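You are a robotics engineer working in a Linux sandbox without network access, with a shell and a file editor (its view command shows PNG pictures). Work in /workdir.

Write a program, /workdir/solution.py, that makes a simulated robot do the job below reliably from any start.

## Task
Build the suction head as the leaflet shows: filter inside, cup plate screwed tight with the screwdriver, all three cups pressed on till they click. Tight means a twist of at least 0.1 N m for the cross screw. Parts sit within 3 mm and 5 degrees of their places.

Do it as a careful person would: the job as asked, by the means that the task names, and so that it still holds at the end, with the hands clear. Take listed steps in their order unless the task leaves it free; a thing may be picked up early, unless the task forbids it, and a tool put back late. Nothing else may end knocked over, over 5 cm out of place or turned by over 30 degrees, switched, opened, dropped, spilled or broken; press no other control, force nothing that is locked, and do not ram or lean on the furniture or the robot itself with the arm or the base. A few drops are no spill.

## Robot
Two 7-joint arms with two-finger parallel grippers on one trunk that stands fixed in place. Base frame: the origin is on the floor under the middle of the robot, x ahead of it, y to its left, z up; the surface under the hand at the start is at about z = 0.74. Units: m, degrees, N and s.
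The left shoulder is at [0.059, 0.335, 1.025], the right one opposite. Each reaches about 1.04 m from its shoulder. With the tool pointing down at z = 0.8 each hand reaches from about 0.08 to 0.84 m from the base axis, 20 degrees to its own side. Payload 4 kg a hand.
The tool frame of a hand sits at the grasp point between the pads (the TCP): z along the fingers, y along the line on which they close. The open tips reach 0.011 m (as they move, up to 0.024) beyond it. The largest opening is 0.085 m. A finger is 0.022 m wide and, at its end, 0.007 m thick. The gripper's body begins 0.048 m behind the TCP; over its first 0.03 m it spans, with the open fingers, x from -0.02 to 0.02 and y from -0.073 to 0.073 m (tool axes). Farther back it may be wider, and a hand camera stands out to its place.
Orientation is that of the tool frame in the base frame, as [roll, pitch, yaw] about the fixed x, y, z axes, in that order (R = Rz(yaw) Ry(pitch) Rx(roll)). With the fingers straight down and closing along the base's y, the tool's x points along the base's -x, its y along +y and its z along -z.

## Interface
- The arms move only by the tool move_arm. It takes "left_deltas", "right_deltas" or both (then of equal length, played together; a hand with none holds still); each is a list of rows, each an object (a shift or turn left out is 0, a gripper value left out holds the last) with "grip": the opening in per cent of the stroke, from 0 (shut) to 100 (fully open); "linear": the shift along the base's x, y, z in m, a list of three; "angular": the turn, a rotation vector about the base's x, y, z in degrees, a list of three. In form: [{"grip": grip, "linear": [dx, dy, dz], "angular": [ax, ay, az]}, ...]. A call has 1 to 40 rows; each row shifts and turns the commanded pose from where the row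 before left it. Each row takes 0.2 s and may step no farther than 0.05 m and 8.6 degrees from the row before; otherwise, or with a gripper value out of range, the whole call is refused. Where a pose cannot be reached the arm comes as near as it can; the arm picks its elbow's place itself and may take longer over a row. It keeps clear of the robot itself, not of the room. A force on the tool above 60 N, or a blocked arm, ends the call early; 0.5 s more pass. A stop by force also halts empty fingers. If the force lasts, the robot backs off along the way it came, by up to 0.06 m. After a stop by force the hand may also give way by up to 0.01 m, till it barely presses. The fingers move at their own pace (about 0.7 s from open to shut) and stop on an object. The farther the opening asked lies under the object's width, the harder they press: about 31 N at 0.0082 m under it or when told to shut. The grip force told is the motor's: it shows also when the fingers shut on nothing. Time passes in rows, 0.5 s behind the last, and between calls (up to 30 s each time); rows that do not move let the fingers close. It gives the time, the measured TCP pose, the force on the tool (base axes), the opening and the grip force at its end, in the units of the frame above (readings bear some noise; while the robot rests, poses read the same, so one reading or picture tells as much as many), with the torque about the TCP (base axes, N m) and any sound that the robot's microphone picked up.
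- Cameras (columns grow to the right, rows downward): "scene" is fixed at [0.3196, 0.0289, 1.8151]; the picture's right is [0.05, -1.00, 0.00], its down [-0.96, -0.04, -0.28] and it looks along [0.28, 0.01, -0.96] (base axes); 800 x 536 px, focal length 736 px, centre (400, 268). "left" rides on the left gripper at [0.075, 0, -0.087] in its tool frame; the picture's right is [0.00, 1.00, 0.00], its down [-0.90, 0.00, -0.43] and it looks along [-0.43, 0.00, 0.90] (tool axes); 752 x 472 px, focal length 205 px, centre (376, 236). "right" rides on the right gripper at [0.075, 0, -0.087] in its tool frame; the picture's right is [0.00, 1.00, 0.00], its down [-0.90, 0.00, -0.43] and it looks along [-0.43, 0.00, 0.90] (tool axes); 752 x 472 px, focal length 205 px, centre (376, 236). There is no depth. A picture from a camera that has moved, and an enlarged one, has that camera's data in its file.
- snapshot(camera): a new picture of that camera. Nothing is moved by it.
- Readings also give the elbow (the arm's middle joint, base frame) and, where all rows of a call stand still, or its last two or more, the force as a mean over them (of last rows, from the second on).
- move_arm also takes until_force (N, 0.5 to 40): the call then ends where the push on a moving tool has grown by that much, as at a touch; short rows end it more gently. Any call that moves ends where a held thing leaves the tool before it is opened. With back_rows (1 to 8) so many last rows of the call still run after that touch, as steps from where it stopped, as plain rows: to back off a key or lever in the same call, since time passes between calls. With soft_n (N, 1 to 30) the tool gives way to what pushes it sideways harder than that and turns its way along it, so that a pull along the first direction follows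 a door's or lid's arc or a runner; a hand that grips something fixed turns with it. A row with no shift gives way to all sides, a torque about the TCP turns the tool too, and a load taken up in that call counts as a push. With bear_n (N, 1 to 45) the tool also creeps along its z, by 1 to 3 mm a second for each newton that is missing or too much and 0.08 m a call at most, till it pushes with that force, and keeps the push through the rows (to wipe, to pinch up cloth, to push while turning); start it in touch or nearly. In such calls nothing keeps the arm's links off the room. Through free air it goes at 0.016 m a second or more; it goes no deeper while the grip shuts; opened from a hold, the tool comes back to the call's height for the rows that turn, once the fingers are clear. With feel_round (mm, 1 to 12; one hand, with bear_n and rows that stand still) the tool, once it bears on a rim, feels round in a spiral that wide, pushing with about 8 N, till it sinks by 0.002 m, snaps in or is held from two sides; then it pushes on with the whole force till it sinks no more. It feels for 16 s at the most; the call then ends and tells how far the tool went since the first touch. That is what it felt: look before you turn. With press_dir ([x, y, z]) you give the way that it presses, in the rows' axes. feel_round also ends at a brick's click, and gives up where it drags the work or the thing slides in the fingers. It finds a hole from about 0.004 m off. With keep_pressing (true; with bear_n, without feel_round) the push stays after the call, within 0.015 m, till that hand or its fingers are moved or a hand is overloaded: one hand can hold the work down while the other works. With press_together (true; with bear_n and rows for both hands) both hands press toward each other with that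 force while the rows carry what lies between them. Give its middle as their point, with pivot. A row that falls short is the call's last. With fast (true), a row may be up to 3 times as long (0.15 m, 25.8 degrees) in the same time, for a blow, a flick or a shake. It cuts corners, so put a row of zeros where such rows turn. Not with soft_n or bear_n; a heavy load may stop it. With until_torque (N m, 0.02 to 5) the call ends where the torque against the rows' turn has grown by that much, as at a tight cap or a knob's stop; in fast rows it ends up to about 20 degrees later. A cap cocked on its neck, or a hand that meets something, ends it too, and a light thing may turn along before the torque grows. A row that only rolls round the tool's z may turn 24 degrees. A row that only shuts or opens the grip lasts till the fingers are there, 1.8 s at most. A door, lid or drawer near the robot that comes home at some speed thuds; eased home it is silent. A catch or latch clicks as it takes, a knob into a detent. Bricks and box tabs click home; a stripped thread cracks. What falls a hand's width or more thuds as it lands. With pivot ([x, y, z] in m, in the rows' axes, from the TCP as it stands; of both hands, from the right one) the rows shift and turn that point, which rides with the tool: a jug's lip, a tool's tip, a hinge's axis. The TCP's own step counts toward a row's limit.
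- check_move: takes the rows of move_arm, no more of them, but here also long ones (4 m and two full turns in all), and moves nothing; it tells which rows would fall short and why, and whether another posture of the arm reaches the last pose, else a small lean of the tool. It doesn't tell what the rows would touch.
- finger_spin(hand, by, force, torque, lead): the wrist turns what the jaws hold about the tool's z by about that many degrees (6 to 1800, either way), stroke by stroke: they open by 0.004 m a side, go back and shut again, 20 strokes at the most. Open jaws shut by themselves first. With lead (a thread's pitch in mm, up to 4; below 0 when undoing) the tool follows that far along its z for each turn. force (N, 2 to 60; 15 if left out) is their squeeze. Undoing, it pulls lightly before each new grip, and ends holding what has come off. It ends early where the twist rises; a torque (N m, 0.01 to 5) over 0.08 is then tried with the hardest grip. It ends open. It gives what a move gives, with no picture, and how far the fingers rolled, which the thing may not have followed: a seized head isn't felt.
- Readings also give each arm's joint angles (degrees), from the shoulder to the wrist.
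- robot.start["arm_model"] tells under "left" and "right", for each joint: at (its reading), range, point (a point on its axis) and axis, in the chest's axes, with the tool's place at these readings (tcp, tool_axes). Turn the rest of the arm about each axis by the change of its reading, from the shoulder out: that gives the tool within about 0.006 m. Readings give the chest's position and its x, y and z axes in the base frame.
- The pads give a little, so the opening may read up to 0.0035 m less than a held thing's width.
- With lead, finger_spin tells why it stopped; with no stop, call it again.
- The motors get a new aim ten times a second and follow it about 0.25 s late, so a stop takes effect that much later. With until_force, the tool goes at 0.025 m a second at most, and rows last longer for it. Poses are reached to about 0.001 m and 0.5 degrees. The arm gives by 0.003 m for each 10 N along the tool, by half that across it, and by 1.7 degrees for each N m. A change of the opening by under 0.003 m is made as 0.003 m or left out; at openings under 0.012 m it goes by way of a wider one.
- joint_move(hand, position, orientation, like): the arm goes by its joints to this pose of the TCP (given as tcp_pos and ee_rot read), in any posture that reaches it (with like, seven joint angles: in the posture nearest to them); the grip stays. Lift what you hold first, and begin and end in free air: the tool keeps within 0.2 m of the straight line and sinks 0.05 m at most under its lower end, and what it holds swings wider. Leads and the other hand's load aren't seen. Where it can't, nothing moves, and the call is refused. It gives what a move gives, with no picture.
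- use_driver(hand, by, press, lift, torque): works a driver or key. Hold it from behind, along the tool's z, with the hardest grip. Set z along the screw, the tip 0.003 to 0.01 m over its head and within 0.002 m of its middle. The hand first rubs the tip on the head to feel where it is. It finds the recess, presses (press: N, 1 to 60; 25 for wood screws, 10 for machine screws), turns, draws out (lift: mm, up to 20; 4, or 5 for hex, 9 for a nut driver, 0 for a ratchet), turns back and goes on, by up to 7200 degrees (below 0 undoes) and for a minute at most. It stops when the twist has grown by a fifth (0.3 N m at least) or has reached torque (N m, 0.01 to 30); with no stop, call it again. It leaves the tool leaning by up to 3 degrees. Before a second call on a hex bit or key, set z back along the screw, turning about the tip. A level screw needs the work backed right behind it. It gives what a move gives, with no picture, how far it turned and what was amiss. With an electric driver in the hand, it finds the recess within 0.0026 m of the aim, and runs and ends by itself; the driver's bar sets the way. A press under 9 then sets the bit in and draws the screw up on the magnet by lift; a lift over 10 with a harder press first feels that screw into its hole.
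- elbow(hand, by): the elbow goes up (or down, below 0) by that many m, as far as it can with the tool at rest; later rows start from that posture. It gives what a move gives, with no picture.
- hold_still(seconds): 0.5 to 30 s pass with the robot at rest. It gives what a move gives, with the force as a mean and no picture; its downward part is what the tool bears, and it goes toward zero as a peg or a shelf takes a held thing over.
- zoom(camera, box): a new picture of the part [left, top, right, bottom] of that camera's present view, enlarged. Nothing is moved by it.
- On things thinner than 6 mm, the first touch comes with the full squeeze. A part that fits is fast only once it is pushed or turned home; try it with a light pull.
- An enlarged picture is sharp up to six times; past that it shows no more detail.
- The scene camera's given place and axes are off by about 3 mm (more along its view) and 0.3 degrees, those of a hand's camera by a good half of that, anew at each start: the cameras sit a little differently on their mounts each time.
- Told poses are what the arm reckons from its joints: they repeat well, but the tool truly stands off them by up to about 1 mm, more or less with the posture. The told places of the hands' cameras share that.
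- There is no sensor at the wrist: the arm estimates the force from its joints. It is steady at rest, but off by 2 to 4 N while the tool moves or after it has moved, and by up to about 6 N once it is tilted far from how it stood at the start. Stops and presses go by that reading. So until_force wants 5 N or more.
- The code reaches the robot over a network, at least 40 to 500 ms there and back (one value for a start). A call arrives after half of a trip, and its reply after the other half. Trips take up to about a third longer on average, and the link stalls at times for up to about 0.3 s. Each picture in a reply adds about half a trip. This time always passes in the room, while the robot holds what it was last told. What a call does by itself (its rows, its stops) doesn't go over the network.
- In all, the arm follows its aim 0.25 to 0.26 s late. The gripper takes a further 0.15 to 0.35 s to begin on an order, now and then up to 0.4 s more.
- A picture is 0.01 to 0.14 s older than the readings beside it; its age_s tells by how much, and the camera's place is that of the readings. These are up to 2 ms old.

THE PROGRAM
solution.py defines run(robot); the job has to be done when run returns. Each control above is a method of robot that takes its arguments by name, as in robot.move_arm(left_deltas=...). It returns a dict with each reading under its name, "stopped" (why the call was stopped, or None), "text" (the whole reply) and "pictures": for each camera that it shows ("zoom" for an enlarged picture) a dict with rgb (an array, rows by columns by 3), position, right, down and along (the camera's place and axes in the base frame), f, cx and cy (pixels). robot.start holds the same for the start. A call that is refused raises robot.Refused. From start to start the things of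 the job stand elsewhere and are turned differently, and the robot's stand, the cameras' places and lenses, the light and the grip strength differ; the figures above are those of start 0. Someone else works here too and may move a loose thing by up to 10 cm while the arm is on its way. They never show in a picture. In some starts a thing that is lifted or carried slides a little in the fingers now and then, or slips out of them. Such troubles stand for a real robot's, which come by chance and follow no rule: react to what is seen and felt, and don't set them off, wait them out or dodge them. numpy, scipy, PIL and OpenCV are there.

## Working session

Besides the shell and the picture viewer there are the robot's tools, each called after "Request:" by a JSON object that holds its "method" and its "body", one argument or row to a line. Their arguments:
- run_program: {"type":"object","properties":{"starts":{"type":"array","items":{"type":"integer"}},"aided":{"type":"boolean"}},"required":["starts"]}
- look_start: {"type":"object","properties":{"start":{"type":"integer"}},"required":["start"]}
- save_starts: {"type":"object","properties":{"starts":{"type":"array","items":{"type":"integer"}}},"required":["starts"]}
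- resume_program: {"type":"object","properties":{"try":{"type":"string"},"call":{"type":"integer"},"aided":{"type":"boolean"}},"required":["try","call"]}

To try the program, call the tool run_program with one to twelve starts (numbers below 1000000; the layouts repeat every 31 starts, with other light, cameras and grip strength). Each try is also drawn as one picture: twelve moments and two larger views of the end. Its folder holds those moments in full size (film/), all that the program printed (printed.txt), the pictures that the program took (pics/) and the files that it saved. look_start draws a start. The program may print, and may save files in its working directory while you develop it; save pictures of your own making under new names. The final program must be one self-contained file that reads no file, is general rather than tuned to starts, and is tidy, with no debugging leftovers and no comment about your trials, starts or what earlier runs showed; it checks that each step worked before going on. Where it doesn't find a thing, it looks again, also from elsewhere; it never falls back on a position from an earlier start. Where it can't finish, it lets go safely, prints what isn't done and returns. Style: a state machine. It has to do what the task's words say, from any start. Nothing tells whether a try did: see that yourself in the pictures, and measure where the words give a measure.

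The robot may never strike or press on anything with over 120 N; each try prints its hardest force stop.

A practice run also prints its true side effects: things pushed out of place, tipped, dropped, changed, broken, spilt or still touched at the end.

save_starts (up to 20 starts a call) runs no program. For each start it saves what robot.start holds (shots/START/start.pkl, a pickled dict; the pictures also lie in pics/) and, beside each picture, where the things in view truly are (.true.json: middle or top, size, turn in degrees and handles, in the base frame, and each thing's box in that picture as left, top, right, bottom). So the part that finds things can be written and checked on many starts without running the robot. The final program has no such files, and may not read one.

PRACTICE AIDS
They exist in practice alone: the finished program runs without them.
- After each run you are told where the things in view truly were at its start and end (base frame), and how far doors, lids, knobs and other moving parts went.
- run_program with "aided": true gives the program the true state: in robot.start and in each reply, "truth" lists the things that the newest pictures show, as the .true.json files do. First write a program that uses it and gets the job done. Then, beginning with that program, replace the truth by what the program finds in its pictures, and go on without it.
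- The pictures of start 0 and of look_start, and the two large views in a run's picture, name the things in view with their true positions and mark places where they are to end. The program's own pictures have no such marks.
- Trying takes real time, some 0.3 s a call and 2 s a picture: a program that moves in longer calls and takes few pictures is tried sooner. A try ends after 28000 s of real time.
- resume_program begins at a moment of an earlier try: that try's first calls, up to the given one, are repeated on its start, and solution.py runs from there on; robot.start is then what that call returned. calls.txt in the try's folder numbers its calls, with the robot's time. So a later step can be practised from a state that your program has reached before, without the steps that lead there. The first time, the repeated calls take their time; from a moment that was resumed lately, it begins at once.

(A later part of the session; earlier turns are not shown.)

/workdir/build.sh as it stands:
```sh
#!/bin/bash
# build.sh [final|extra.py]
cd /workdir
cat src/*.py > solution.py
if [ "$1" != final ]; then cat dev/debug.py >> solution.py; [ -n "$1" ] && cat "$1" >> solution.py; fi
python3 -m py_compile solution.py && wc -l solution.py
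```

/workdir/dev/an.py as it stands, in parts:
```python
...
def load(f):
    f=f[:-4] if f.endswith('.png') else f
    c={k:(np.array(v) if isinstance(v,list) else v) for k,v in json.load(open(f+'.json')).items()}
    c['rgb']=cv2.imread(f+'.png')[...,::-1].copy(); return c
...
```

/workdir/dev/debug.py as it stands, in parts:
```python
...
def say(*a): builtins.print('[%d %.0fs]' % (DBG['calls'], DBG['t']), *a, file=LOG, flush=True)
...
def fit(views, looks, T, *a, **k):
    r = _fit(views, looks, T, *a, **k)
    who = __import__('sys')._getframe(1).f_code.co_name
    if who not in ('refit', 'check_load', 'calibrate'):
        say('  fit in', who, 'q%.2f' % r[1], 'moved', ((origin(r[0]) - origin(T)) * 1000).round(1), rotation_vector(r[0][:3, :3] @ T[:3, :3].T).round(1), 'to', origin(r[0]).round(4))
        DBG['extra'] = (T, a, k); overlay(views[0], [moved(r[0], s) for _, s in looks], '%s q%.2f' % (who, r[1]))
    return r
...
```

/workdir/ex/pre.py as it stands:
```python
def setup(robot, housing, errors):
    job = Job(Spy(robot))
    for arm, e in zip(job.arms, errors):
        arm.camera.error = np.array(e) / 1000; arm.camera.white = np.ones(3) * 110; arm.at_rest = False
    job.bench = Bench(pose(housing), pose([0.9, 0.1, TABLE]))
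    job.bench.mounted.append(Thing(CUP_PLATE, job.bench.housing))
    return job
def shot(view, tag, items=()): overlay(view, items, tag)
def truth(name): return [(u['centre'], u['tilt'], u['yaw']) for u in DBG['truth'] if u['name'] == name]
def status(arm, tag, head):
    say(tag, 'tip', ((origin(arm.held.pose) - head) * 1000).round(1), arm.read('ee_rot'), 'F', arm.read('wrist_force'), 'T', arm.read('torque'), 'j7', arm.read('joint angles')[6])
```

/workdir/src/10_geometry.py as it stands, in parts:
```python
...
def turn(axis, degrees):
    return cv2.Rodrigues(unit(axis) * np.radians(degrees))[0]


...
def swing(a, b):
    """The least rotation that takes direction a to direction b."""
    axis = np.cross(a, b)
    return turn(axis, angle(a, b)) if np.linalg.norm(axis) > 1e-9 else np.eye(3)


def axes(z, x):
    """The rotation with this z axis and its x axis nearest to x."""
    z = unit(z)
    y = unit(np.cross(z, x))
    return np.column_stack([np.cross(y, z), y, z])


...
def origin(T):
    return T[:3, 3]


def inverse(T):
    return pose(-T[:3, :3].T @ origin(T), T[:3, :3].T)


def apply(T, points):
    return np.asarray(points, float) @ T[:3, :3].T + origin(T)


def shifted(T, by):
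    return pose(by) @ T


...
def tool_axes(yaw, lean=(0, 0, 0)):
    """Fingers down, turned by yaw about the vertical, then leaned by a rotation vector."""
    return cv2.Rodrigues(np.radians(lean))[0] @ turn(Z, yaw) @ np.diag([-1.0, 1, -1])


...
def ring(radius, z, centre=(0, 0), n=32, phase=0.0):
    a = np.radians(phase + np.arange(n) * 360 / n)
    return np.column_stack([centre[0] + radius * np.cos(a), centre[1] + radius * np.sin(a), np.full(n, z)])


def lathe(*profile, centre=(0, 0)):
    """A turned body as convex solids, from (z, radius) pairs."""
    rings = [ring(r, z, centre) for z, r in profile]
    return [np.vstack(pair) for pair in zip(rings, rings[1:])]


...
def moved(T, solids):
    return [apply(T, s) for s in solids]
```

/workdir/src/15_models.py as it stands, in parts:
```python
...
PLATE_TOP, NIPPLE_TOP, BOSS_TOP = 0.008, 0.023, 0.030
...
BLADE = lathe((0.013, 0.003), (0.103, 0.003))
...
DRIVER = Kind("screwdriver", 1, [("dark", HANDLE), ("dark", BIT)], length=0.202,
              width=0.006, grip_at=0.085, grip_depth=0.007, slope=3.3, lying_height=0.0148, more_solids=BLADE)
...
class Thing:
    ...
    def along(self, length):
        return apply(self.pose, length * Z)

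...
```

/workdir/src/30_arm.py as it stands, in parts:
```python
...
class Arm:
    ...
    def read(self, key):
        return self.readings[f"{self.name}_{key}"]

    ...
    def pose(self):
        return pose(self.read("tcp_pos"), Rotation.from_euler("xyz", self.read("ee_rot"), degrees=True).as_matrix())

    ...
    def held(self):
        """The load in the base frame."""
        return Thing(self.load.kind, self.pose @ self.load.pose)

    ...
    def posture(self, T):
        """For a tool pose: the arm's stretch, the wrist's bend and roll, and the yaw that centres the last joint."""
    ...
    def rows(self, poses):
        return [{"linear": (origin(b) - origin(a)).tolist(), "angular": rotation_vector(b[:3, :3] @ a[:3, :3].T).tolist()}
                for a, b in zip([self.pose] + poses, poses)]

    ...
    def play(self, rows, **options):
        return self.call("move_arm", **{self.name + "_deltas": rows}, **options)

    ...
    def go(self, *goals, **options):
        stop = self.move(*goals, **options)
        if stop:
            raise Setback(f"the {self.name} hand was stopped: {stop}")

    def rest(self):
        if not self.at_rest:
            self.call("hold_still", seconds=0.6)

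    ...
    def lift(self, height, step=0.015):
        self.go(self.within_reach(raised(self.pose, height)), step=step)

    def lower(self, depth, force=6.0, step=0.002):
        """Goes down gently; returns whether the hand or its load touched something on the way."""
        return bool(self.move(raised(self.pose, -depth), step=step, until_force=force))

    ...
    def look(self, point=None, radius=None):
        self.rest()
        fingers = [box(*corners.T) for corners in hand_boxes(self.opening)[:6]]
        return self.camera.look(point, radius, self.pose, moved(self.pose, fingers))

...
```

View /workdir/v/a.png

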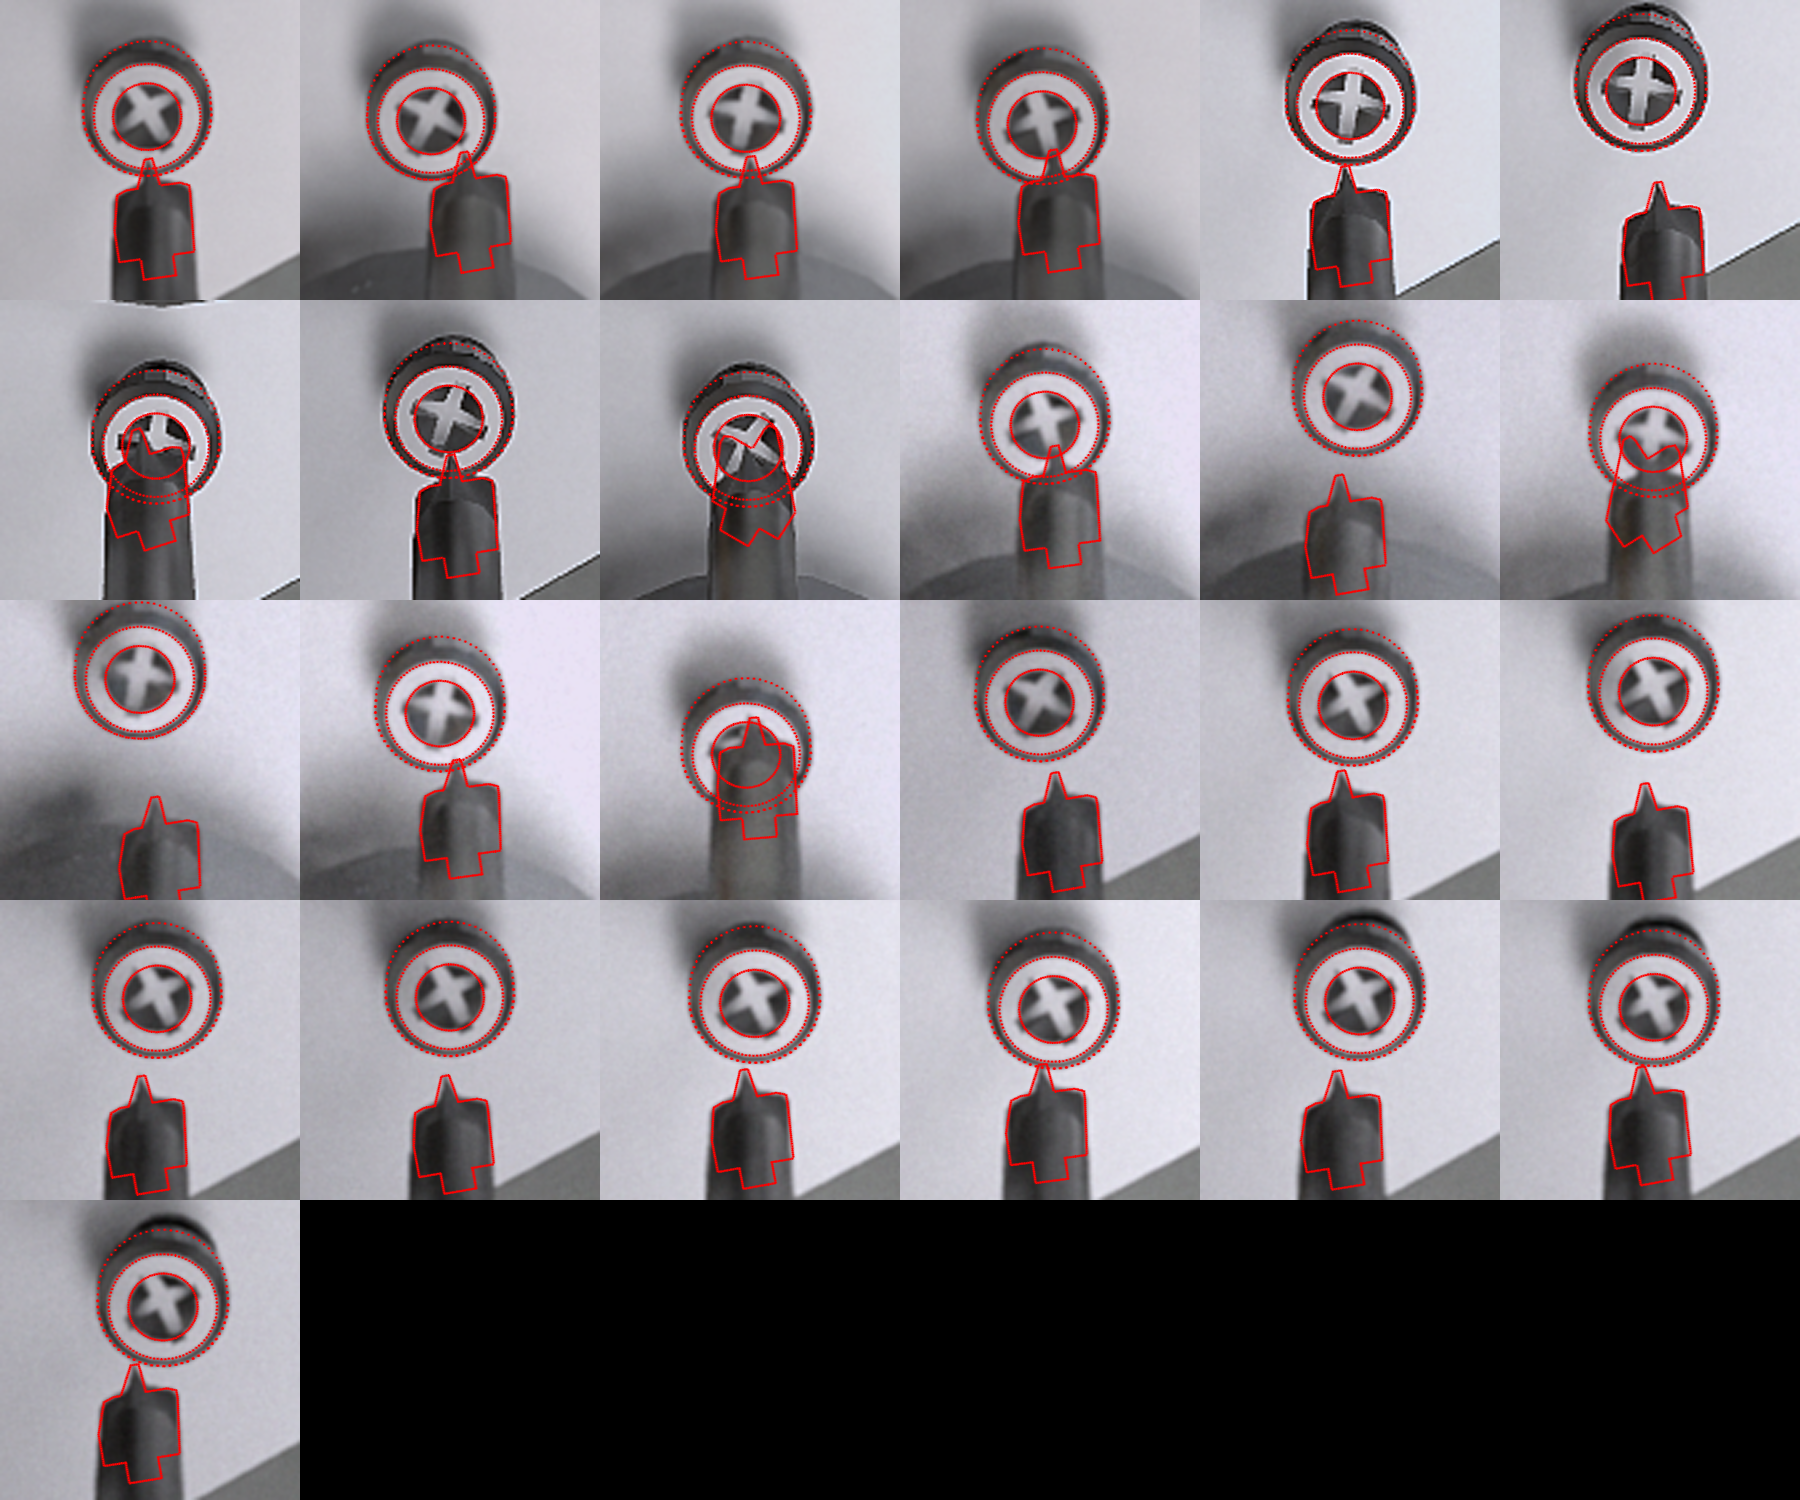

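```bash
cd /workdir && cat ex/pre.py > ex/e2.py; cat >> ex/e2.py <<'E'
WING = np.array([(s * r, t * w, z) for z, r, w in ((0, 0.0021, 0.0003), (0.001, 0.0028, 0.0003), (0.013, 0.0028, 0.0012)) for s in (1, -1) for t in (1, -1)])
CROSS = [WING, WING @ turn(Z, 90)]
FACE = [("grey", [ring(0.0044, 0)]), ("grey", [ring(0.0028, 0)]), ("grey", lathe((-0.004, 0.0053), (-0.001, 0.0053), (0, 0.0044)))]
def tip_to(arm, point, R):
    """driver frame orientation R"""
    return pose(point, R) @ inverse(arm.load.pose)
def measure_bit(arm):
    view = arm.look(origin(arm.held.pose), 0.01)
    fits = [fit([view], [("dark", CROSS)], arm.held.pose @ pose(rotation=turn(Z, a)), (0.002, 0.001, 0), (0, 0, 15), arm.pose[:3, :3], moved(arm.held.pose, BLADE)) for a in (0, 30, 60)]
    seen, q = max(fits, key=lambda f: f[1])
    tip, pivot = apply(inverse(arm.pose), origin(seen)), arm.load.along(0.165)
    arm.load = Thing(DRIVER, pose(tip, swing(arm.load.axis, pivot - tip) @ arm.load.pose[:3, :3]), q)
    say('bit', (tip * 1000).round(1), q)
def run(robot):
  try:
    job = setup(robot, [0.6503, 0.1401, 0.815], [[-3.8122, -0.9768, 3.8859], [0.0948, 0.6488, -0.6123]])
    arm = job.left
    arm.load = Thing(DRIVER, pose([0, 0, 0.157], axes(-Z, Y)))
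    head = np.array([0.65, 0.175, 0.833]); boss = origin(job.bench.housing) + BOSS_TOP * Z
    middle = arm.posture(arm.pose)[3]
    R = tool_axes(middle + 135) @ arm.load.pose[:3, :3]
    arm.go(tip_to(arm, head + 0.03 * Z, R))
    H, q = fit([arm.look(head, 0.01)], FACE, pose(head), (0.002, 0.002, 0), hidden=arm.held.solids, rounds=5); head = origin(H)
    say('head', head, q, arm.read('joint angles'))
    for stroke in range(12):
        arm.go(tip_to(arm, boss + 0.012 * Z, R)); arm.go(tip_to(arm, boss + 0.004 * Z, R), step=0.004)
        touched = arm.lower(0.01, 5, 0.001); status(arm, 'boss %s' % touched, boss)
        arm.load.pose = arm.load.pose @ pose((boss[2] - origin(arm.held.pose)[2]) * Z)
        arm.lift(0.01); measure_bit(arm)
        arm.go(tip_to(arm, head + 0.02 * Z, R), tip_to(arm, head + 0.005 * Z, R), step=0.01)
        for k in range(3):
            arm.rest(); off = (head - origin(arm.held.pose)) * [1, 1, 0]; status(arm, ' near', head)
            if np.linalg.norm(off) < 0.0003: break
            arm.go(shifted(arm.pose, off - 0.001 * Z))
        arm.lower(0.016, 5, 0.001); status(arm, ' touch', head)
        start = arm.pose; about = pose(origin(arm.held.pose)); done = 0
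        slow = origin(arm.held.pose)[2] < head[2] - 0.0075
        for part in range(18 if slow else 3):
            n, d = (5, 3.0) if slow else (11, 90 / 11)
            T0 = arm.pose; about = pose(origin(arm.held.pose))
            r = arm.play(arm.rows([about @ pose(rotation=turn(Z, -d * (i + 1))) @ inverse(about) @ T0 for i in range(n)]), bear_n=10, until_torque=0.4)
            if slow: arm.rest()
            status(arm, ' turned', head)
            if slow or part == 2: arm.camera.robot.snapshot(camera='left'); say('     ', truth('cross screw'))
            if r['stopped']: break
        if r['stopped'] and slow: break
        arm.lift(0.03 + head[2] - origin(arm.held.pose)[2], step=0.005)
    arm.lift(0.03)
  except Exception: say(traceback.format_exc())
E
./build.sh ex/e2.py
```

```text
1600 solution.py
```

Request:
{"method": "resume_program", "body": {
  "try": "022_start3",
  "call": 383,
  "aided": true
}}

```text
start 3: the program ran to its end; ended at 1002 s after 268 calls; force stops 0; side effects: sh driver is still touched; picture: runs/024_start3/film.png
truly, at the start (base frame, m): air filter middle [0.772, 0.293, 0.759], turned 48.0 degrees; cup plate middle [0.627, 0.445, 0.755], turned 131.0 degrees; cross screw middle [0.758, -0.255, 0.744], turned -113.0 degrees; cross screw middle [0.674, 0.021, 0.744], turned 75.0 degrees; suction cup middle [0.655, -0.232, 0.758], turned -112.0 degrees; suction cup middle [0.498, 0.16, 0.758], turned -53.0 degrees; suction cup middle [0.772, -0.203, 0.758], turned 158.0 degrees; cross screwdriver middle [0.543, -0.02, 0.755], turned -102.0 degrees
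truly, at the end (base frame, m): cup plate middle [0.635, 0.141, 0.83], turned -91.0 degrees; cross screw middle [0.65, 0.175, 0.818], turned 115.0 degrees; cross screw middle [0.65, 0.105, 0.824], turned -80.0 degrees; suction cup middle [0.655, -0.232, 0.758], turned -112.0 degrees; suction cup middle [0.498, 0.16, 0.758], turned -53.0 degrees; suction cup middle [0.772, -0.203, 0.758], turned 158.0 degrees; cross screwdriver middle [0.654, 0.175, 0.956], turned 21.0 degrees; leaflet middle [0.939, 0.193, 0.873], turned -89.0 degrees
```

```bash
cd /workdir && grep -v 'fit in' runs/024_start3/log.txt | cut -c1-150 | sed 's/, (\[0.65, 0.105.*//'
```

```text
[6 562s] head [0.6511 0.1754 0.833 ] 0.7129716955219326 [30.2, 48.1, 44.9, 45.4, -31.6, 95.3, -102.4]
[9 567s] boss True tip [ 0.7 -0.5  2.2] [179.8, 0.1, 103.1] F [-0.5, -1.1, 1.3] T [0.0, -0.3, 0.04] j7 -106.1
[12 570s] bit [ -1.6   0.9 159.2] 0.7033115680613712
[14 574s]  near tip [0.2 1.2 5.1] [-179.9, -0.9, 103.1] F [0.6, -1.8, 0.3] T [0.18, -0.2, -0.11] j7 -102.4
[16 576s]  near tip [-0.5 -0.3  4.8] [-179.9, -0.9, 103.1] F [0.3, -1.2, -0.5] T [0.12, -0.21, -0.09] j7 -102.5
[18 579s]  near tip [ 0.7 -0.   3.1] [-179.9, -0.9, 103.1] F [-0.5, -0.8, 0.4] T [0.08, -0.15, -0.1] j7 -102.5
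[20 583s]  touch tip [-0.2 -1.  -3.1] [180.0, -0.5, 103.1] F [-0.6, -2.1, 1.7] T [0.17, -0.23, -0.13] j7 -101.9
[21 587s]  turned tip [-0.5 -1.7 -3.4] [-180.0, -0.6, 13.2] F [-3.0, -2.7, 9.9] T [-0.18, 0.18, -0.1] j7 -19.0
[22 590s]  turned tip [-1.9 -1.2 -3.6] [179.7, -0.7, -76.8] F [-3.8, -1.2, 9.7] T [-0.08, 0.26, -0.03] j7 63.9
[23 592s]  turned tip [-1.8  0.2 -3.9] [179.9, -0.9, -166.6] F [-2.8, -1.4, 9.1] T [0.53, 0.15, 0.05] j7 146.2
[24 592s]       [([0.65, 0.175, 0.823], 0, -152.0)
[29 609s] boss True tip [0.9 0.4 0.1] [-180.0, -0.7, 103.4] F [-0.7, -1.3, 1.3] T [0.09, -0.07, 0.0] j7 -110.4
[32 611s] bit [ -2.4   1.8 159.3] 0.6831461619459726
[34 615s]  near tip [0.9 0.4 4.6] [-179.4, -0.8, 103.0] F [-0.6, -0.5, -1.4] T [-0.05, -0.21, -0.05] j7 -106.2
[36 618s]  near tip [-0.1  0.1  3.8] [-179.4, -0.8, 103.0] F [-1.2, -0.3, -1.2] T [-0.07, -0.3, 0.02] j7 -106.2
[37 621s]  touch tip [ 0.4 -0.6 -3.8] [-179.5, -0.7, 103.0] F [-0.3, -1.8, 1.3] T [-0.06, -0.24, -0.01] j7 -106.0
[38 624s]  turned tip [-0.9 -1.9 -4.2] [-179.5, -0.6, 12.8] F [-1.3, -1.5, 8.6] T [-0.25, -0.03, 0.0] j7 -22.9
[39 627s]  turned tip [-2.2 -1.  -4.6] [-179.8, -0.8, -77.0] F [-3.1, -1.3, 8.1] T [0.02, 0.24, 0.03] j7 60.2
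[40 630s]  turned tip [-1.6  0.8 -4.8] [-179.9, -0.8, -166.7] F [-1.6, 2.7, 7.8] T [-0.12, 0.19, -0.1] j7 142.9
[41 630s]       [([0.65, 0.175, 0.822], 0, -62.0)
[46 646s] boss True tip [ 0.7 -0.  -0. ] [-179.7, -0.7, 103.1] F [-1.0, -0.3, 0.5] T [-0.16, -0.36, -0.08] j7 -113.0
[49 649s] bit [ -3.3   1.1 159.3] 0.6848096550255628
[51 653s]  near tip [-0.1 -0.1  4.7] [-179.6, -1.1, 103.1] F [0.0, -2.5, -1.6] T [0.1, -0.2, -0.08] j7 -109.5
[52 657s]  touch tip [-0.1 -0.8 -4.7] [-179.6, -1.1, 103.1] F [0.6, -0.6, 0.4] T [-0.13, -0.07, 0.0] j7 -109.3
[53 660s]  turned tip [-1.4 -1.2 -4.7] [-179.9, -1.0, 13.2] F [-3.0, -2.6, 8.2] T [0.21, -0.07, 0.13] j7 -26.2
[54 663s]  turned tip [-2.  -0.5 -5.2] [-179.9, -1.0, -76.7] F [-3.5, -0.9, 8.0] T [-0.14, 0.36, -0.01] j7 57.1
[55 666s]  turned tip [-1.6  0.1 -5.5] [-179.9, -1.2, -166.4] F [-1.0, -0.4, 9.8] T [0.15, 0.24, 0.04] j7 140.3
[56 666s]       [([0.65, 0.175, 0.821], 0, 28.0)
[61 682s] boss True tip [ 0.3  0.1 -0.2] [-179.7, -0.9, 103.5] F [-1.6, -0.9, 2.5] T [-0.06, -0.41, -0.09] j7 -115.3
[64 685s] bit [ -4.1   1.5 159.1] 0.7297757722420526
[66 689s]  near tip [0.6 0.2 4.9] [-179.6, -1.4, 103.0] F [-0.4, -2.7, -1.9] T [0.25, -0.17, 0.2] j7 -111.4
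[68 691s]  near tip [-0.3 -0.1  3.4] [-179.6, -1.4, 103.0] F [0.1, -1.0, -1.2] T [0.01, -0.04, 0.07] j7 -111.4
[70 694s]  near tip [ 0.5 -0.1  3. ] [-179.6, -1.4, 103.0] F [0.7, -0.7, -2.0] T [-0.06, -0.03, 0.05] j7 -111.4
[72 698s]  touch tip [-0.  -0.8 -5.3] [-179.6, -1.4, 103.0] F [-2.0, -1.3, 1.5] T [-0.04, -0.44, 0.0] j7 -111.3
[73 701s]  turned tip [-0.7 -1.5 -5.6] [-179.7, -1.5, 12.7] F [-2.4, -2.4, 7.6] T [-0.05, 0.32, -0.06] j7 -27.9
[74 704s]  turned tip [-2.2 -1.4 -5.8] [179.8, -1.5, -77.0] F [-3.4, -0.8, 8.6] T [-0.17, 0.47, 0.02] j7 55.8
[75 707s]  turned tip [-1.9  0.3 -6. ] [-180.0, -1.6, -166.9] F [-1.9, 0.6, 7.9] T [0.06, 0.01, -0.11] j7 139.5
[76 707s]       [([0.65, 0.175, 0.821], 0, 118.0)
[81 724s] boss True tip [ 0.4 -0.1 -0. ] [-179.6, -1.3, 103.2] F [-1.4, 0.5, -2.3] T [-0.25, -0.28, 0.07] j7 -116.4
[84 726s] bit [ -5.    1.7 159. ] 0.7290259419272006
[86 730s]  near tip [-0.5  0.   5. ] [-179.1, -1.7, 103.2] F [-0.3, -1.6, 1.0] T [0.02, -0.13, 0.01] j7 -113.0
[88 733s]  near tip [-0.5 -0.1  3.4] [-179.1, -1.7, 103.2] F [-0.3, -1.0, 1.1] T [-0.07, -0.01, -0.15] j7 -112.9
[90 735s]  near tip [ 1.  -0.8  3.2] [-179.1, -1.7, 103.2] F [-0.2, -0.8, 0.1] T [-0.09, -0.02, 0.07] j7 -113.0
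[92 740s]  touch tip [ 0.4 -0.4 -6.1] [-179.2, -1.4, 103.2] F [-1.1, -1.4, 1.4] T [0.06, -0.08, -0.23] j7 -112.7
[93 744s]  turned tip [-0.7 -1.7 -6.3] [-179.5, -1.4, 13.2] F [-3.2, -2.6, 8.7] T [0.06, 0.04, -0.02] j7 -29.6
[94 747s]  turned tip [-2.  -1.8 -6.7] [-179.9, -1.5, -76.9] F [-2.8, -1.8, 7.5] T [0.11, 0.28, -0.02] j7 54.3
[95 750s]  turned tip [-2.2  0.2 -6.9] [179.9, -1.8, -166.5] F [-2.2, 1.2, 8.8] T [0.49, 0.2, 0.13] j7 138.2
[96 750s]       [([0.65, 0.175, 0.82], 0, -152.0)
[101 767s] boss True tip [-0.8  0.1  0.1] [-179.4, -1.6, 103.1] F [-0.6, -0.9, 0.5] T [-0.11, 0.01, 0.02] j7 -118.0
[104 769s] bit [ -6.1   1.7 159.1] 0.712941878975194
[106 773s]  near tip [-1.   1.2  5.4] [-179.3, -2.6, 103.2] F [-0.6, -1.2, -0.9] T [0.09, -0.18, -0.02] j7 -114.9
[108 776s]  near tip [-0.2 -0.1  4.2] [-179.3, -2.6, 103.2] F [-1.0, -1.5, -0.9] T [0.05, -0.26, 0.16] j7 -115.0
[109 780s]  touch tip [-0.  -0.5 -7.1] [-179.3, -2.5, 103.2] F [-1.9, -1.9, 2.4] T [0.16, -0.55, -0.09] j7 -114.9
[110 783s]  turned tip [-0.9 -1.6 -7.3] [-179.7, -2.1, 13.0] F [-1.5, -2.9, 8.3] T [0.22, 0.08, -0.19] j7 -31.4
[111 787s]  turned tip [-1.8 -2.  -7.5] [-179.9, -2.4, -76.8] F [-3.0, -0.9, 9.6] T [0.12, 0.25, -0.08] j7 53.0
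[112 790s]  turned tip [-2.5 -0.2 -7.9] [179.9, -2.5, -166.6] F [-1.8, 1.8, 9.0] T [0.29, 0.26, 0.03] j7 137.5
[113 790s]       [([0.65, 0.175, 0.819], 0, -62.0)
[118 806s] boss True tip [-0.9  1.  -0. ] [-179.3, -2.5, 103.1] F [-0.8, -0.7, 1.6] T [-0.11, -0.15, -0.02] j7 -119.2
[121 809s] bit [ -8.7   1.5 159.1] 0.7446733702155841
[123 813s]  near tip [0.5 0.1 5. ] [-179.7, -3.0, 103.1] F [0.1, -2.1, -1.2] T [0.14, -0.02, -0.1] j7 -116.1
[125 816s]  near tip [0.5 0.1 4.7] [-179.7, -3.0, 103.1] F [0.2, -2.2, -1.2] T [0.15, 0.0, -0.1] j7 -116.1
[127 818s]  near tip [-0.1 -0.2  3.4] [-179.7, -3.0, 103.1] F [-0.4, -1.7, -0.7] T [0.13, -0.06, -0.12] j7 -116.1
[128 822s]  touch tip [ 0.1 -1.5 -7.7] [-179.7, -2.8, 103.1] F [0.9, -2.8, -1.5] T [0.09, 0.02, -0.16] j7 -116.1
[130 826s]  turned tip [-0.5 -1.7 -7.9] [-179.9, -2.5, 88.4] F [-1.1, -2.8, 8.7] T [-0.3, 0.09, 0.02] j7 -102.4
[131 826s]       [([0.65, 0.175, 0.819], 0, -77.0)
[133 829s]  turned tip [-0.7 -1.7 -7.9] [-179.7, -2.5, 73.6] F [-0.9, -2.6, 8.5] T [-0.01, 0.05, 0.0] j7 -88.8
[134 829s]       [([0.65, 0.175, 0.819], 0, -92.0)
[136 832s]  turned tip [-0.7 -1.3 -8. ] [-179.7, -2.6, 58.4] F [-2.1, -1.6, 9.7] T [-0.26, 0.18, -0.05] j7 -74.8
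[137 832s]       [([0.65, 0.175, 0.819], 0, -107.0)
[139 836s]  turned tip [-0.4 -1.1 -7.9] [-179.8, -2.5, 43.3] F [-1.1, -1.8, 10.4] T [-0.1, 0.32, -0.06] j7 -60.6
[140 836s]       [([0.65, 0.175, 0.819], 0, -122.0)
[142 839s]  turned tip [-0.3 -1.  -8. ] [-179.8, -2.6, 28.3] F [-1.8, -2.7, 9.0] T [0.07, 0.07, -0.02] j7 -46.8
[143 839s]       [([0.65, 0.175, 0.819], 0, -137.0)
[145 842s]  turned tip [-0.  -1.4 -8. ] [-179.9, -2.7, 13.3] F [-2.2, -2.4, 7.4] T [0.09, 0.14, -0.11] j7 -32.8
[146 842s]       [([0.65, 0.175, 0.819], 0, -152.0)
[148 845s]  turned tip [ 0.4 -1.9 -8.3] [-179.9, -2.9, -1.8] F [-2.9, -2.7, 9.4] T [0.04, 0.07, -0.05] j7 -18.7
[149 845s]       [([0.65, 0.175, 0.819], 0, -167.0)
[151 848s]  turned tip [ 0.9 -2.  -8. ] [-179.9, -2.9, -16.6] F [-3.3, -2.7, 7.8] T [-0.13, 0.17, -0.04] j7 -4.7
[152 848s]       [([0.65, 0.175, 0.819], 0, 178.0)
[154 851s]  turned tip [ 0.8 -2.7 -8.1] [-180.0, -3.0, -31.6] F [-2.2, -1.2, 9.4] T [-0.16, 0.34, 0.06] j7 9.4
[155 851s]       [([0.65, 0.175, 0.819], 0, 163.0)
[157 854s]  turned tip [ 0.4 -3.1 -8.4] [179.8, -2.9, -46.8] F [-3.2, -2.1, 9.4] T [-0.34, 0.16, -0.04] j7 23.9
[158 854s]       [([0.65, 0.175, 0.819], 0, 148.0)
[160 857s]  turned tip [-0.3 -3.4 -8.4] [179.8, -3.0, -61.8] F [-3.5, -2.3, 8.7] T [-0.34, 0.37, -0.08] j7 38.1
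[161 857s]       [([0.65, 0.175, 0.819], 0, 133.0)
[163 860s]  turned tip [-1.  -3.3 -8.4] [179.8, -3.0, -76.6] F [-2.5, -3.4, 8.6] T [0.19, 0.5, -0.04] j7 52.0
[164 860s]       [([0.65, 0.175, 0.819], 0, 118.0)
[166 864s]  turned tip [-1.8 -3.4 -8.5] [179.6, -3.2, -91.6] F [-3.6, -2.1, 11.2] T [-0.03, 0.6, -0.08] j7 66.3
[167 864s]       [([0.65, 0.175, 0.819], 0, 103.0)
[169 867s]  turned tip [-1.9 -2.2 -8.5] [179.8, -3.1, -106.5] F [-4.0, -2.1, 9.2] T [0.19, 0.45, 0.01] j7 80.3
[170 867s]       [([0.65, 0.175, 0.819], 0, 88.0)
[172 870s]  turned tip [-1.9 -1.9 -8.6] [179.8, -3.1, -121.8] F [-4.6, 0.4, 8.2] T [-0.06, 0.41, 0.01] j7 94.7
[173 870s]       [([0.65, 0.175, 0.819], 0, 72.0)
[175 873s]  turned tip [-1.6 -1.4 -8.6] [179.6, -3.2, -136.5] F [-2.5, 0.4, 9.6] T [0.01, 0.55, -0.09] j7 108.8
[176 873s]       [([0.65, 0.175, 0.819], 0, 58.0)
[178 876s]  turned tip [-1.  -0.9 -8.7] [179.7, -3.1, -151.7] F [-3.8, -0.6, 6.7] T [0.41, 0.19, -0.01] j7 123.2
[179 876s]       [([0.65, 0.175, 0.818], 0, 42.0)
[181 879s]  turned tip [-0.4 -1.  -8.7] [179.8, -3.1, -166.7] F [-2.0, 1.4, 9.2] T [0.23, 0.12, -0.07] j7 137.3
[182 879s]       [([0.65, 0.175, 0.818], 0, 27.0)
[187 896s] boss True tip [-0.1  1.1 -0.5] [-179.6, -3.2, 103.2] F [-0.3, -1.1, 1.9] T [-0.09, -0.07, 0.18] j7 -120.2
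[190 898s] bit [ -8.8   3.4 158.6] 0.5968197824754405
[192 903s]  near tip [ 1.7 -0.5  5.2] [-179.2, -2.6, 103.2] F [0.3, -1.7, 1.8] T [0.05, 0.07, -0.03] j7 -116.7
[194 905s]  near tip [-0.1 -0.2  3.8] [-179.2, -2.6, 103.2] F [0.3, -1.2, 0.1] T [-0.05, 0.03, -0.06] j7 -116.7
[195 910s]  touch tip [ 0.4 -0.6 -8.1] [-179.2, -2.7, 102.7] F [-1.0, -0.8, 1.2] T [-0.13, -0.48, -0.02] j7 -116.3
[197 913s]  turned tip [-0.  -1.  -8.2] [-179.2, -2.7, 88.2] F [-0.5, -1.6, 8.9] T [-0.04, -0.22, 0.06] j7 -103.0
[198 913s]       [([0.65, 0.175, 0.818], 0, 12.0)
[200 916s]  turned tip [-0.1 -1.5 -8.4] [-179.1, -2.5, 72.9] F [-1.9, -1.9, 8.5] T [-0.37, -0.24, -0.01] j7 -88.8
[201 916s]       [([0.65, 0.175, 0.818], 0, -3.0)
[203 919s]  turned tip [-0.4 -1.7 -8.5] [-179.2, -2.6, 57.9] F [-1.9, -3.7, 8.7] T [-0.12, -0.01, -0.02] j7 -75.1
[204 919s]       [([0.65, 0.175, 0.818], 0, -18.0)
[206 922s]  turned tip [-0.1 -1.9 -8.3] [-179.2, -2.6, 42.9] F [-1.5, -3.7, 7.6] T [0.04, -0.06, -0.09] j7 -61.3
[207 922s]       [([0.65, 0.175, 0.818], 0, -33.0)
[209 925s]  turned tip [-0.4 -1.8 -8.4] [-179.2, -2.6, 27.7] F [-1.1, -1.9, 9.9] T [-0.16, 0.13, -0.12] j7 -47.2
[210 925s]       [([0.65, 0.175, 0.818], 0, -48.0)
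[212 928s]  turned tip [-0.7 -2.  -8.4] [-179.4, -2.5, 12.8] F [-1.2, -2.5, 7.5] T [-0.09, 0.08, 0.0] j7 -33.2
[213 928s]       [([0.65, 0.175, 0.818], 0, -63.0)
[215 931s]  turned tip [-0.7 -1.8 -8.7] [-179.3, -2.5, -2.2] F [-1.4, -1.5, 8.5] T [-0.24, 0.17, -0.02] j7 -19.3
[216 931s]       [([0.65, 0.175, 0.818], 0, -78.0)
[218 934s]  turned tip [-0.4 -2.3 -8.7] [-179.4, -2.8, -17.2] F [-2.8, -0.7, 9.7] T [-0.14, 0.11, 0.08] j7 -5.2
[219 934s]       [([0.65, 0.175, 0.818], 0, -93.0)
[221 938s]  turned tip [-0.7 -2.7 -8.7] [-179.4, -2.6, -32.1] F [-2.9, -1.1, 10.9] T [-0.39, 0.28, 0.1] j7 8.8
[222 938s]       [([0.65, 0.175, 0.818], 0, -108.0)
[224 941s]  turned tip [-1.1 -3.2 -8.7] [-179.4, -2.9, -47.1] F [-1.8, -1.8, 8.6] T [-0.23, 0.54, -0.02] j7 22.9
[225 941s]       [([0.65, 0.175, 0.818], 0, -123.0)
[227 944s]  turned tip [-1.6 -3.  -8.8] [-179.6, -2.8, -62.0] F [-5.3, -2.0, 9.0] T [-0.11, 0.28, 0.09] j7 37.2
[228 944s]       [([0.65, 0.175, 0.818], 0, -138.0)
[230 947s]  turned tip [-2.2 -2.6 -8.8] [-179.8, -2.8, -77.1] F [-5.4, -1.4, 10.0] T [-0.21, 0.09, 0.02] j7 51.6
[231 947s]       [([0.65, 0.175, 0.818], 0, -153.0)
[233 950s]  turned tip [-3.1 -2.4 -8.8] [-179.8, -2.9, -92.0] F [-4.0, -1.6, 9.7] T [0.1, 0.42, 0.21] j7 65.6
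[234 950s]       [([0.65, 0.175, 0.818], 0, -168.0)
[236 953s]  turned tip [-3.4 -1.9 -8.9] [-180.0, -3.0, -107.0] F [-4.0, -1.1, 9.6] T [0.27, 0.47, 0.21] j7 80.0
[237 953s]       [([0.65, 0.175, 0.818], 0, 177.0)
[239 956s]  turned tip [-3.5 -1.4 -8.9] [-179.9, -3.0, -122.2] F [-5.8, -0.4, 9.3] T [0.3, -0.01, 0.05] j7 94.3
[240 956s]       [([0.65, 0.175, 0.818], 0, 162.0)
[242 959s]  turned tip [-3.2 -0.5 -9. ] [-180.0, -2.9, -137.0] F [-4.0, -0.1, 8.9] T [0.48, 0.48, -0.01] j7 108.3
[243 959s]       [([0.65, 0.175, 0.818], 0, 147.0)
[245 962s]  turned tip [-3.  -0.1 -9.1] [-179.8, -3.2, -151.6] F [-3.3, 2.0, 9.2] T [0.42, 0.31, 0.1] j7 122.3
[246 962s]       [([0.65, 0.175, 0.818], 0, 134.0)
[248 965s]  turned tip [-2.4  0.2 -9.1] [-180.0, -3.2, -166.4] F [-2.0, 3.0, 8.8] T [0.38, 0.22, 0.12] j7 136.3
[249 965s]       [([0.65, 0.175, 0.818], 0, 119.0)
[254 982s] boss True tip [-1.1  0.7 -0. ] [-178.5, -3.2, 103.2] F [-0.2, -0.3, 1.8] T [-0.12, -0.03, 0.07] j7 -121.4
[257 984s] bit [-12.6   3.7 158.5] 0.8060605589937381
[259 988s]  near tip [0.4 0.1 5.2] [-178.9, -4.3, 103.2] F [-1.8, -2.0, 0.3] T [-0.03, -0.32, 0.09] j7 -118.6
[261 991s]  near tip [0.4 0.1 4.6] [-178.9, -4.3, 103.2] F [-1.8, -2.0, 0.3] T [-0.03, -0.32, 0.1] j7 -118.6
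[263 993s]  near tip [0.1 0.2 3.7] [-178.9, -4.3, 103.2] F [-1.4, -1.2, 0.7] T [-0.18, -0.44, 0.17] j7 -118.7
[264 998s]  touch tip [ 0.9 -2.1 -8.6] [-179.0, -3.8, 103.2] F [-0.9, -1.0, -0.1] T [-0.16, -0.1, -0.1] j7 -118.7
[265 999s]    stop: stopped in row 3 (left hand): the torque grew by the amount asked; the commanded pose is now the measured one
[266 1001s]  turned tip [ 0.8 -2.2 -8.5] [-179.0, -3.9, 98.6] F [-1.6, -0.5, 1.0] T [-0.16, -0.27, 0.01] j7 -114.5
[267 1001s]       [([0.65, 0.175, 0.818], 0, 115.0)
```

```bash
cd /workdir && for d in runs/021_start* runs/022_start*; do grep 'fell short' $d/log.txt | grep '!!' | while read l; do n=$(echo "$l" | sed 's/^\[\([0-9]*\) .*/\1/'); echo "== $d $l" | cut -c1-120; awk -v n=$n '$1>=n-4 && $1<=n+1' $d/moves.txt | cut -c1-250; done; done; sed -n 1,3p runs/022_start0/calls.txt
```

```text
== runs/022_start0 [476 1080s] !! press_cup: the right hand was stopped: it fell short
472 move_arm right 11 {'until_force': 6.0} [] [0.5418, 0.0898, 0.8743] [179.4, -1.4, 120.5] F [1.5, 1.3, 0.3] w 0.0384 30.6 [27.4, 57.1, -34.4, 54.0, 28.2, 75.0, 65.2] stopped in row 7 (right hand): the force on the tool changed by as muc
473 move_arm right 10 {'bear_n': 25, 'press_dir': [0, 0, -1]} [] [0.5416, 0.0906, 0.8658] [178.8, -1.5, 120.6] F [-5.4, -5.7, 24.2] w 0.0381 31.1 [27.3, 57.3, -34.2, 55.4, 28.4, 72.9, 64.9] 
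474 move_arm right 1 {} [{'grip': 60.0}] [0.5423, 0.0906, 0.8656] [178.8, -1.6, 120.6] F [1.4, 0.6, -0.7] w 0.0509 0.1 [27.2, 57.2, -34.1, 55.5, 28.3, 72.8, 65.0] 
476 move_arm right 8 {} [] [0.5411, 0.0895, 0.8975] [179.4, -1.4, 120.6] F [1.2, -0.7, -1.4] w 0.0509 0.1 [27.8, 55.8, -34.3, 52.1, 27.3, 77.8, 66.1] 
477 move_arm right 4 {} [] [0.5416, 0.0892, 0.9224] [179.4, -1.4, 120.6] F [1.0, 0.0, -0.8] w 0.0509 0.1 [28.2, 54.6, -34.5, 49.5, 26.7, 81.1, 66.8] 
== runs/022_start0 [515 1135s] !! press_cup: the right hand was stopped: it fell short
511 move_arm right 3 {} [] [0.7035, -0.192, 0.779] [-179.8, 0.0, 14.9] F [0.2, 0.6, -0.7] w 0.0547 0.1 [15.0, 62.3, 8.0, 52.6, -8.0, 65.6, 7.0] 
512 move_arm right 1 {} [{'grip': 0.0}] [0.7038, -0.1915, 0.7808] [-179.8, -0.1, 14.9] F [0.6, 0.8, 1.2] w 0.0259 30.7 [14.9, 62.2, 8.0, 52.5, -8.0, 65.7, 7.0] 
513 move_arm right 5 {} [] [0.7037, -0.1921, 0.799] [-179.8, 0.0, 14.9] F [1.4, 0.4, -1.5] w 0.0256 30.6 [14.9, 60.9, 8.1, 51.8, -7.8, 67.8, 6.9] 
515 move_arm right 17 {} [] [0.5489, 0.0778, 0.9004] [178.5, -0.4, 14.1] F [8.3, -14.2, 1.0] w 0.0253 31.0 [44.1, 52.2, 9.2, 51.4, -5.8, 77.1, -23.0] 
516 move_arm right 4 {} [] [0.5409, 0.0907, 0.9242] [-179.8, 0.1, 14.8] F [0.4, -0.1, -0.8] w 0.0259 31.3 [44.0, 51.4, 8.3, 48.6, -6.8, 80.4, -22.8] 
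== runs/022_start2 [701 1839s] !! press_cup: the right hand was stopped: it fell short
697 move_arm right 11 {'until_force': 6.0} [] [0.628, -0.013, 0.8751] [179.0, -1.3, 90.5] F [0.5, -2.3, 0.0] w 0.0376 27.9 [12.8, 61.5, -47.7, 50.9, 41.0, 79.3, 42.2] stopped in row 8 (right hand): the force on the tool changed by as muc
698 move_arm right 10 {'bear_n': 25, 'press_dir': [0, 0, -1]} [] [0.6284, -0.011, 0.8617] [178.6, -1.7, 90.6] F [-2.5, -5.0, 18.7] w 0.0376 27.2 [12.5, 61.9, -47.2, 52.7, 41.2, 76.7, 41.6] 
699 move_arm right 1 {} [{'grip': 60.0}] [0.6283, -0.011, 0.8617] [178.5, -1.7, 90.6] F [2.3, -4.1, -0.3] w 0.0508 0.2 [12.5, 61.8, -47.0, 52.9, 41.1, 76.5, 41.6] 
701 move_arm right 8 {} [] [0.6275, -0.0132, 0.8968] [178.7, -1.3, 90.6] F [1.0, -2.8, -2.3] w 0.0508 0.1 [13.3, 59.8, -47.0, 49.6, 39.5, 81.1, 43.2] 
702 move_arm right 4 {} [] [0.6284, -0.0127, 0.9218] [178.7, -1.3, 90.6] F [0.8, -2.7, -3.2] w 0.0508 0.0 [14.1, 58.6, -47.0, 46.6, 38.8, 84.4, 44.3] 
== runs/022_start2 [768 1932s] !! press_cup: the left hand was stopped: it fell short
764 move_arm left 11 {'until_force': 6.0} [] [0.6302, 0.0902, 0.8734] [179.2, -1.3, -103.7] F [-0.6, -0.3, -1.4] w 0.0396 27.7 [19.2, 51.1, -6.5, 59.1, 3.8, 70.6, 79.2] stopped in row 8 (left hand): the force on the tool changed by as much
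765 move_arm left 10 {'bear_n': 25, 'press_dir': [0, 0, -1]} [] [0.6323, 0.0886, 0.8573] [-179.9, -1.4, -103.7] F [-2.2, 0.9, 18.4] w 0.0396 27.9 [19.1, 51.8, -6.6, 60.9, 4.1, 67.2, 78.9] 
766 move_arm left 1 {} [{'grip': 60.70588235294118}] [0.6321, 0.0886, 0.8568] [-179.8, -1.4, -103.7] F [1.0, 0.8, 1.1] w 0.0525 0.2 [19.1, 51.7, -6.6, 61.1, 4.2, 66.9, 78.8] 
768 move_arm left 8 {} [] [0.6295, 0.0901, 0.893] [179.3, -1.2, -103.7] F [1.3, 0.5, 0.1] w 0.0525 0.1 [19.1, 50.1, -6.9, 57.6, 4.2, 73.1, 78.8] 
769 move_arm left 4 {} [] [0.6296, 0.0905, 0.9171] [179.3, -1.2, -103.7] F [1.5, -0.4, -2.0] w 0.0525 0.1 [19.1, 49.0, -7.1, 55.2, 4.2, 76.6, 78.9] 
== runs/022_start2 [890 2102s] !! press_cup: the right hand was stopped: it fell short
886 move_arm right 3 {} [] [0.3953, 0.0374, 0.7702] [-179.9, 9.8, 58.5] F [-0.4, -4.1, 0.0] w 0.0548 0.1 [32.2, 54.6, -30.0, 83.0, 28.9, 60.4, -11.8] 
887 move_arm right 1 {} [{'grip': 0.0}] [0.3945, 0.038, 0.7697] [179.8, 10.1, 58.4] F [0.1, -3.3, -0.9] w 0.0261 27.7 [32.6, 54.7, -29.7, 82.8, 29.0, 60.7, -12.2] 
888 move_arm right 5 {} [] [0.3953, 0.0384, 0.7905] [179.8, 10.0, 58.4] F [-0.1, -1.7, -3.4] w 0.0261 27.8 [32.3, 53.0, -30.4, 82.1, 28.0, 63.1, -11.4] 
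890 move_arm right 40 {} [] [0.6089, -0.0139, 0.893] [-165.9, 72.5, -88.3] F [-12.7, -2.0, -0.4] w 0.0261 27.7 [-31.6, 78.5, -65.1, 97.4, -36.9, 17.2, -52.1] 
891 move_arm right 4 {} [] [0.6167, -0.0182, 0.9169] [-163.3, 72.1, -86.7] F [-0.3, -2.8, -1.0] w 0.0261 27.5 [-32.0, 75.4, -65.6, 97.4, -37.9, 17.3, -53.5] 
== runs/022_start2 [957 2194s] !! press_cup: the right hand was stopped: it fell short
953 move_arm right 3 {} [] [0.3964, 0.085, 0.7681] [-179.9, -0.3, 122.4] F [0.4, -3.1, -1.1] w 0.0551 0.0 [26.9, 57.8, -44.3, 86.2, 45.6, 55.1, 37.8] 
954 move_arm right 1 {} [{'grip': 0.0}] [0.3964, 0.0847, 0.7688] [-179.5, -0.1, 122.5] F [1.7, -4.0, -1.1] w 0.0264 27.2 [27.0, 58.0, -44.3, 85.7, 45.3, 55.9, 38.2] 
955 move_arm right 5 {} [] [0.3969, 0.0848, 0.7894] [-179.5, -0.1, 122.4] F [-1.8, -3.1, -2.5] w 0.0264 27.1 [26.5, 56.2, -45.4, 85.0, 43.9, 58.0, 39.2] 
957 move_arm right 25 {} [] [0.6235, -0.0155, 0.9051] [-178.4, -76.4, 104.0] F [-13.3, -2.9, 17.9] w 0.0261 26.0 [-20.3, 93.5, -84.6, 55.6, 11.9, 69.4, 91.4] 
958 move_arm right 4 {} [] [0.6303, -0.0182, 0.9171] [179.8, -75.2, 104.8] F [0.2, -3.4, -1.2] w 0.0264 26.8 [-20.7, 91.5, -84.4, 56.0, 11.9, 68.7, 90.2] 
1 0.1 s snapshot
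2 0.2 s snapshot
3 0.4 s snapshotgrep: runs/021_start0/log.txt: No such file or directory
grep: runs/021_start1/log.txt: No such file or directory
grep: runs/021_start11/log.txt: No such file or directory
grep: runs/021_start2/log.txt: No such file or directory
```

```bash
cd /workdir && awk -F'[][ ]' '$2>=680' runs/022_start2/log.txt | grep -v 'see(' | cut -c1-200 | head -70; ls runs; grep -l snap runs/*/printed.txt
```

```text
[686 1815s]   closed 0.0267 off [ 0.2 -0.2  2.1] q [-12.9, 68.5, -46.9, 54.9, 45.5, 71.8, 64.1]
[691 1822s]   load cup q0.70 at [ 0.6276 -0.0111  0.876 ] tilt 2 | off [-0.4 -1.1  0. ] tilt 1 yaw -125.0 moved [ 0.6 -0.4  2.2] [ 0.7 -1.4  0.7] open 0.0261
[691 1822s]   fit in bring q0.62 moved [-0.4 -0.7  0. ] [0. 0. 0.] to [ 0.6278 -0.0116  0.828 ]
[691 1822s]  set_in [ 0.6281 -0.0127  0.8691] yaw -89 lean 2@-115 q [14.8, 61.4, -47.9, 45.3, 40.8, 85.3, 43.3]
[697 1831s]    poke True [ 0.1 -0.4  6. ] [0.5, -2.3, 0.0]
[698 1834s]     ['heard: snap']
[698 1834s] !! True [ 0.0008  0.0019 -0.0074]
[701 1839s] !! press_cup: the right hand was stopped: it fell short
[740 1889s]  grasp cup left [ 0.4769 -0.0029  0.7791] yaw 75 lean 0@-180 open 0.055 cost 0.0
[753 1909s]   closed 0.0271 off [ 0.1 -0.9  1.5] q [35.4, 47.6, -5.5, 86.9, 5.8, 45.8, 61.9]
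[758 1916s]   load cup q0.68 at [0.6302 0.0905 0.8783] tilt 2 | off [ 0.2  0.5 -0.7] tilt 1 yaw -123.0 moved [-0.6 -0.2  0.4] [ 0.8 -1.4  1.1] open 0.0396
[758 1916s]   fit in bring q0.61 moved [1.3 1.1 0. ] [0. 0. 0.] to [0.6304 0.0906 0.828 ]
[758 1916s]  set_in [0.6301 0.0896 0.8672] yaw 76 lean 1@43 q [20.3, 49.3, -5.9, 57.7, 4.8, 73.2, 79.4]
[764 1925s]    poke True [0.1 0.6 6.2] [-0.6, -0.3, -1.4]
[765 1927s]     ['heard: snap']
[765 1927s] !! True [ 0.0028 -0.0012 -0.0099]
[768 1932s] !! press_cup: the left hand was stopped: it fell short
[810 1984s]  grasp cup left [0.7518 0.1363 0.779 ] yaw 30 lean 10@-150 open 0.055 cost 1.7
[823 2004s]   closed 0.0261 off [ 0.1 -0.2  2. ] q [13.1, 67.3, -18.0, 44.3, 27.1, 64.4, 120.0]
[828 2010s]   load cup q0.18 at [0.6307 0.0909 0.8816] tilt 6 | off [-10.3  -6.1  -0.4] tilt 50 yaw -73.0 moved [-3.6 -0.1 -3.3] [1.5 5.6 0.2] open 0.0261
[828 2010s] !! press_cup: the cup sits askew in the fingers
[835 2025s]  put down [0.3978 0.0357 0.8245] yaw 60 lean 15@-115
[874 2072s]  grasp cup right [0.3954 0.038  0.7702] yaw -122 lean 10@58 open 0.055 cost 0.4
[887 2091s]   closed 0.0261 off [-0.9  0.  -0.5] q [32.6, 54.7, -29.7, 82.8, 29.0, 60.7, -12.2]
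[890 2102s] !! press_cup: the right hand was stopped: it fell short
[897 2118s]  put down [0.3917 0.0891 0.8184] yaw 135 lean 2@-10
[941 2167s]  grasp cup right [0.3963 0.0849 0.7683] yaw -57 lean 0@-180 open 0.055 cost 0.0
[954 2186s]   closed 0.0264 off [ 0.1 -0.2  0.5] q [27.0, 58.0, -44.3, 85.7, 45.3, 55.9, 38.2]
[957 2194s] !! press_cup: the right hand was stopped: it fell short
[958 2195s] !! CRASH Traceback (most recent call last):
<run_path>.Setback: the right hand was stopped: it fell short
During handling of the above exception, another exception occurred:
<run_path>.Setback: the right hand was stopped: it fell short
[958 2195s] cpu 62
003_start0
004_start0
005_start0
006_start0
007_start0
008_start0
009_start0
010_start0
011_start0
012_start0
013_start0
014_start0
015_start0
016_start0
017_start0
018_start0
019_start3
020_start0
020_start1
020_start11
020_start12
020_start15
020_start16
020_start2
020_start20
020_start4
020_start6
020_start7
020_start9
021_start0
021_start1
021_start11
021_start2
022_start0
022_start1
022_start2
022_start3
023_start3
024_start3
runs/018_start0/printed.txt
runs/021_start11/printed.txt
```

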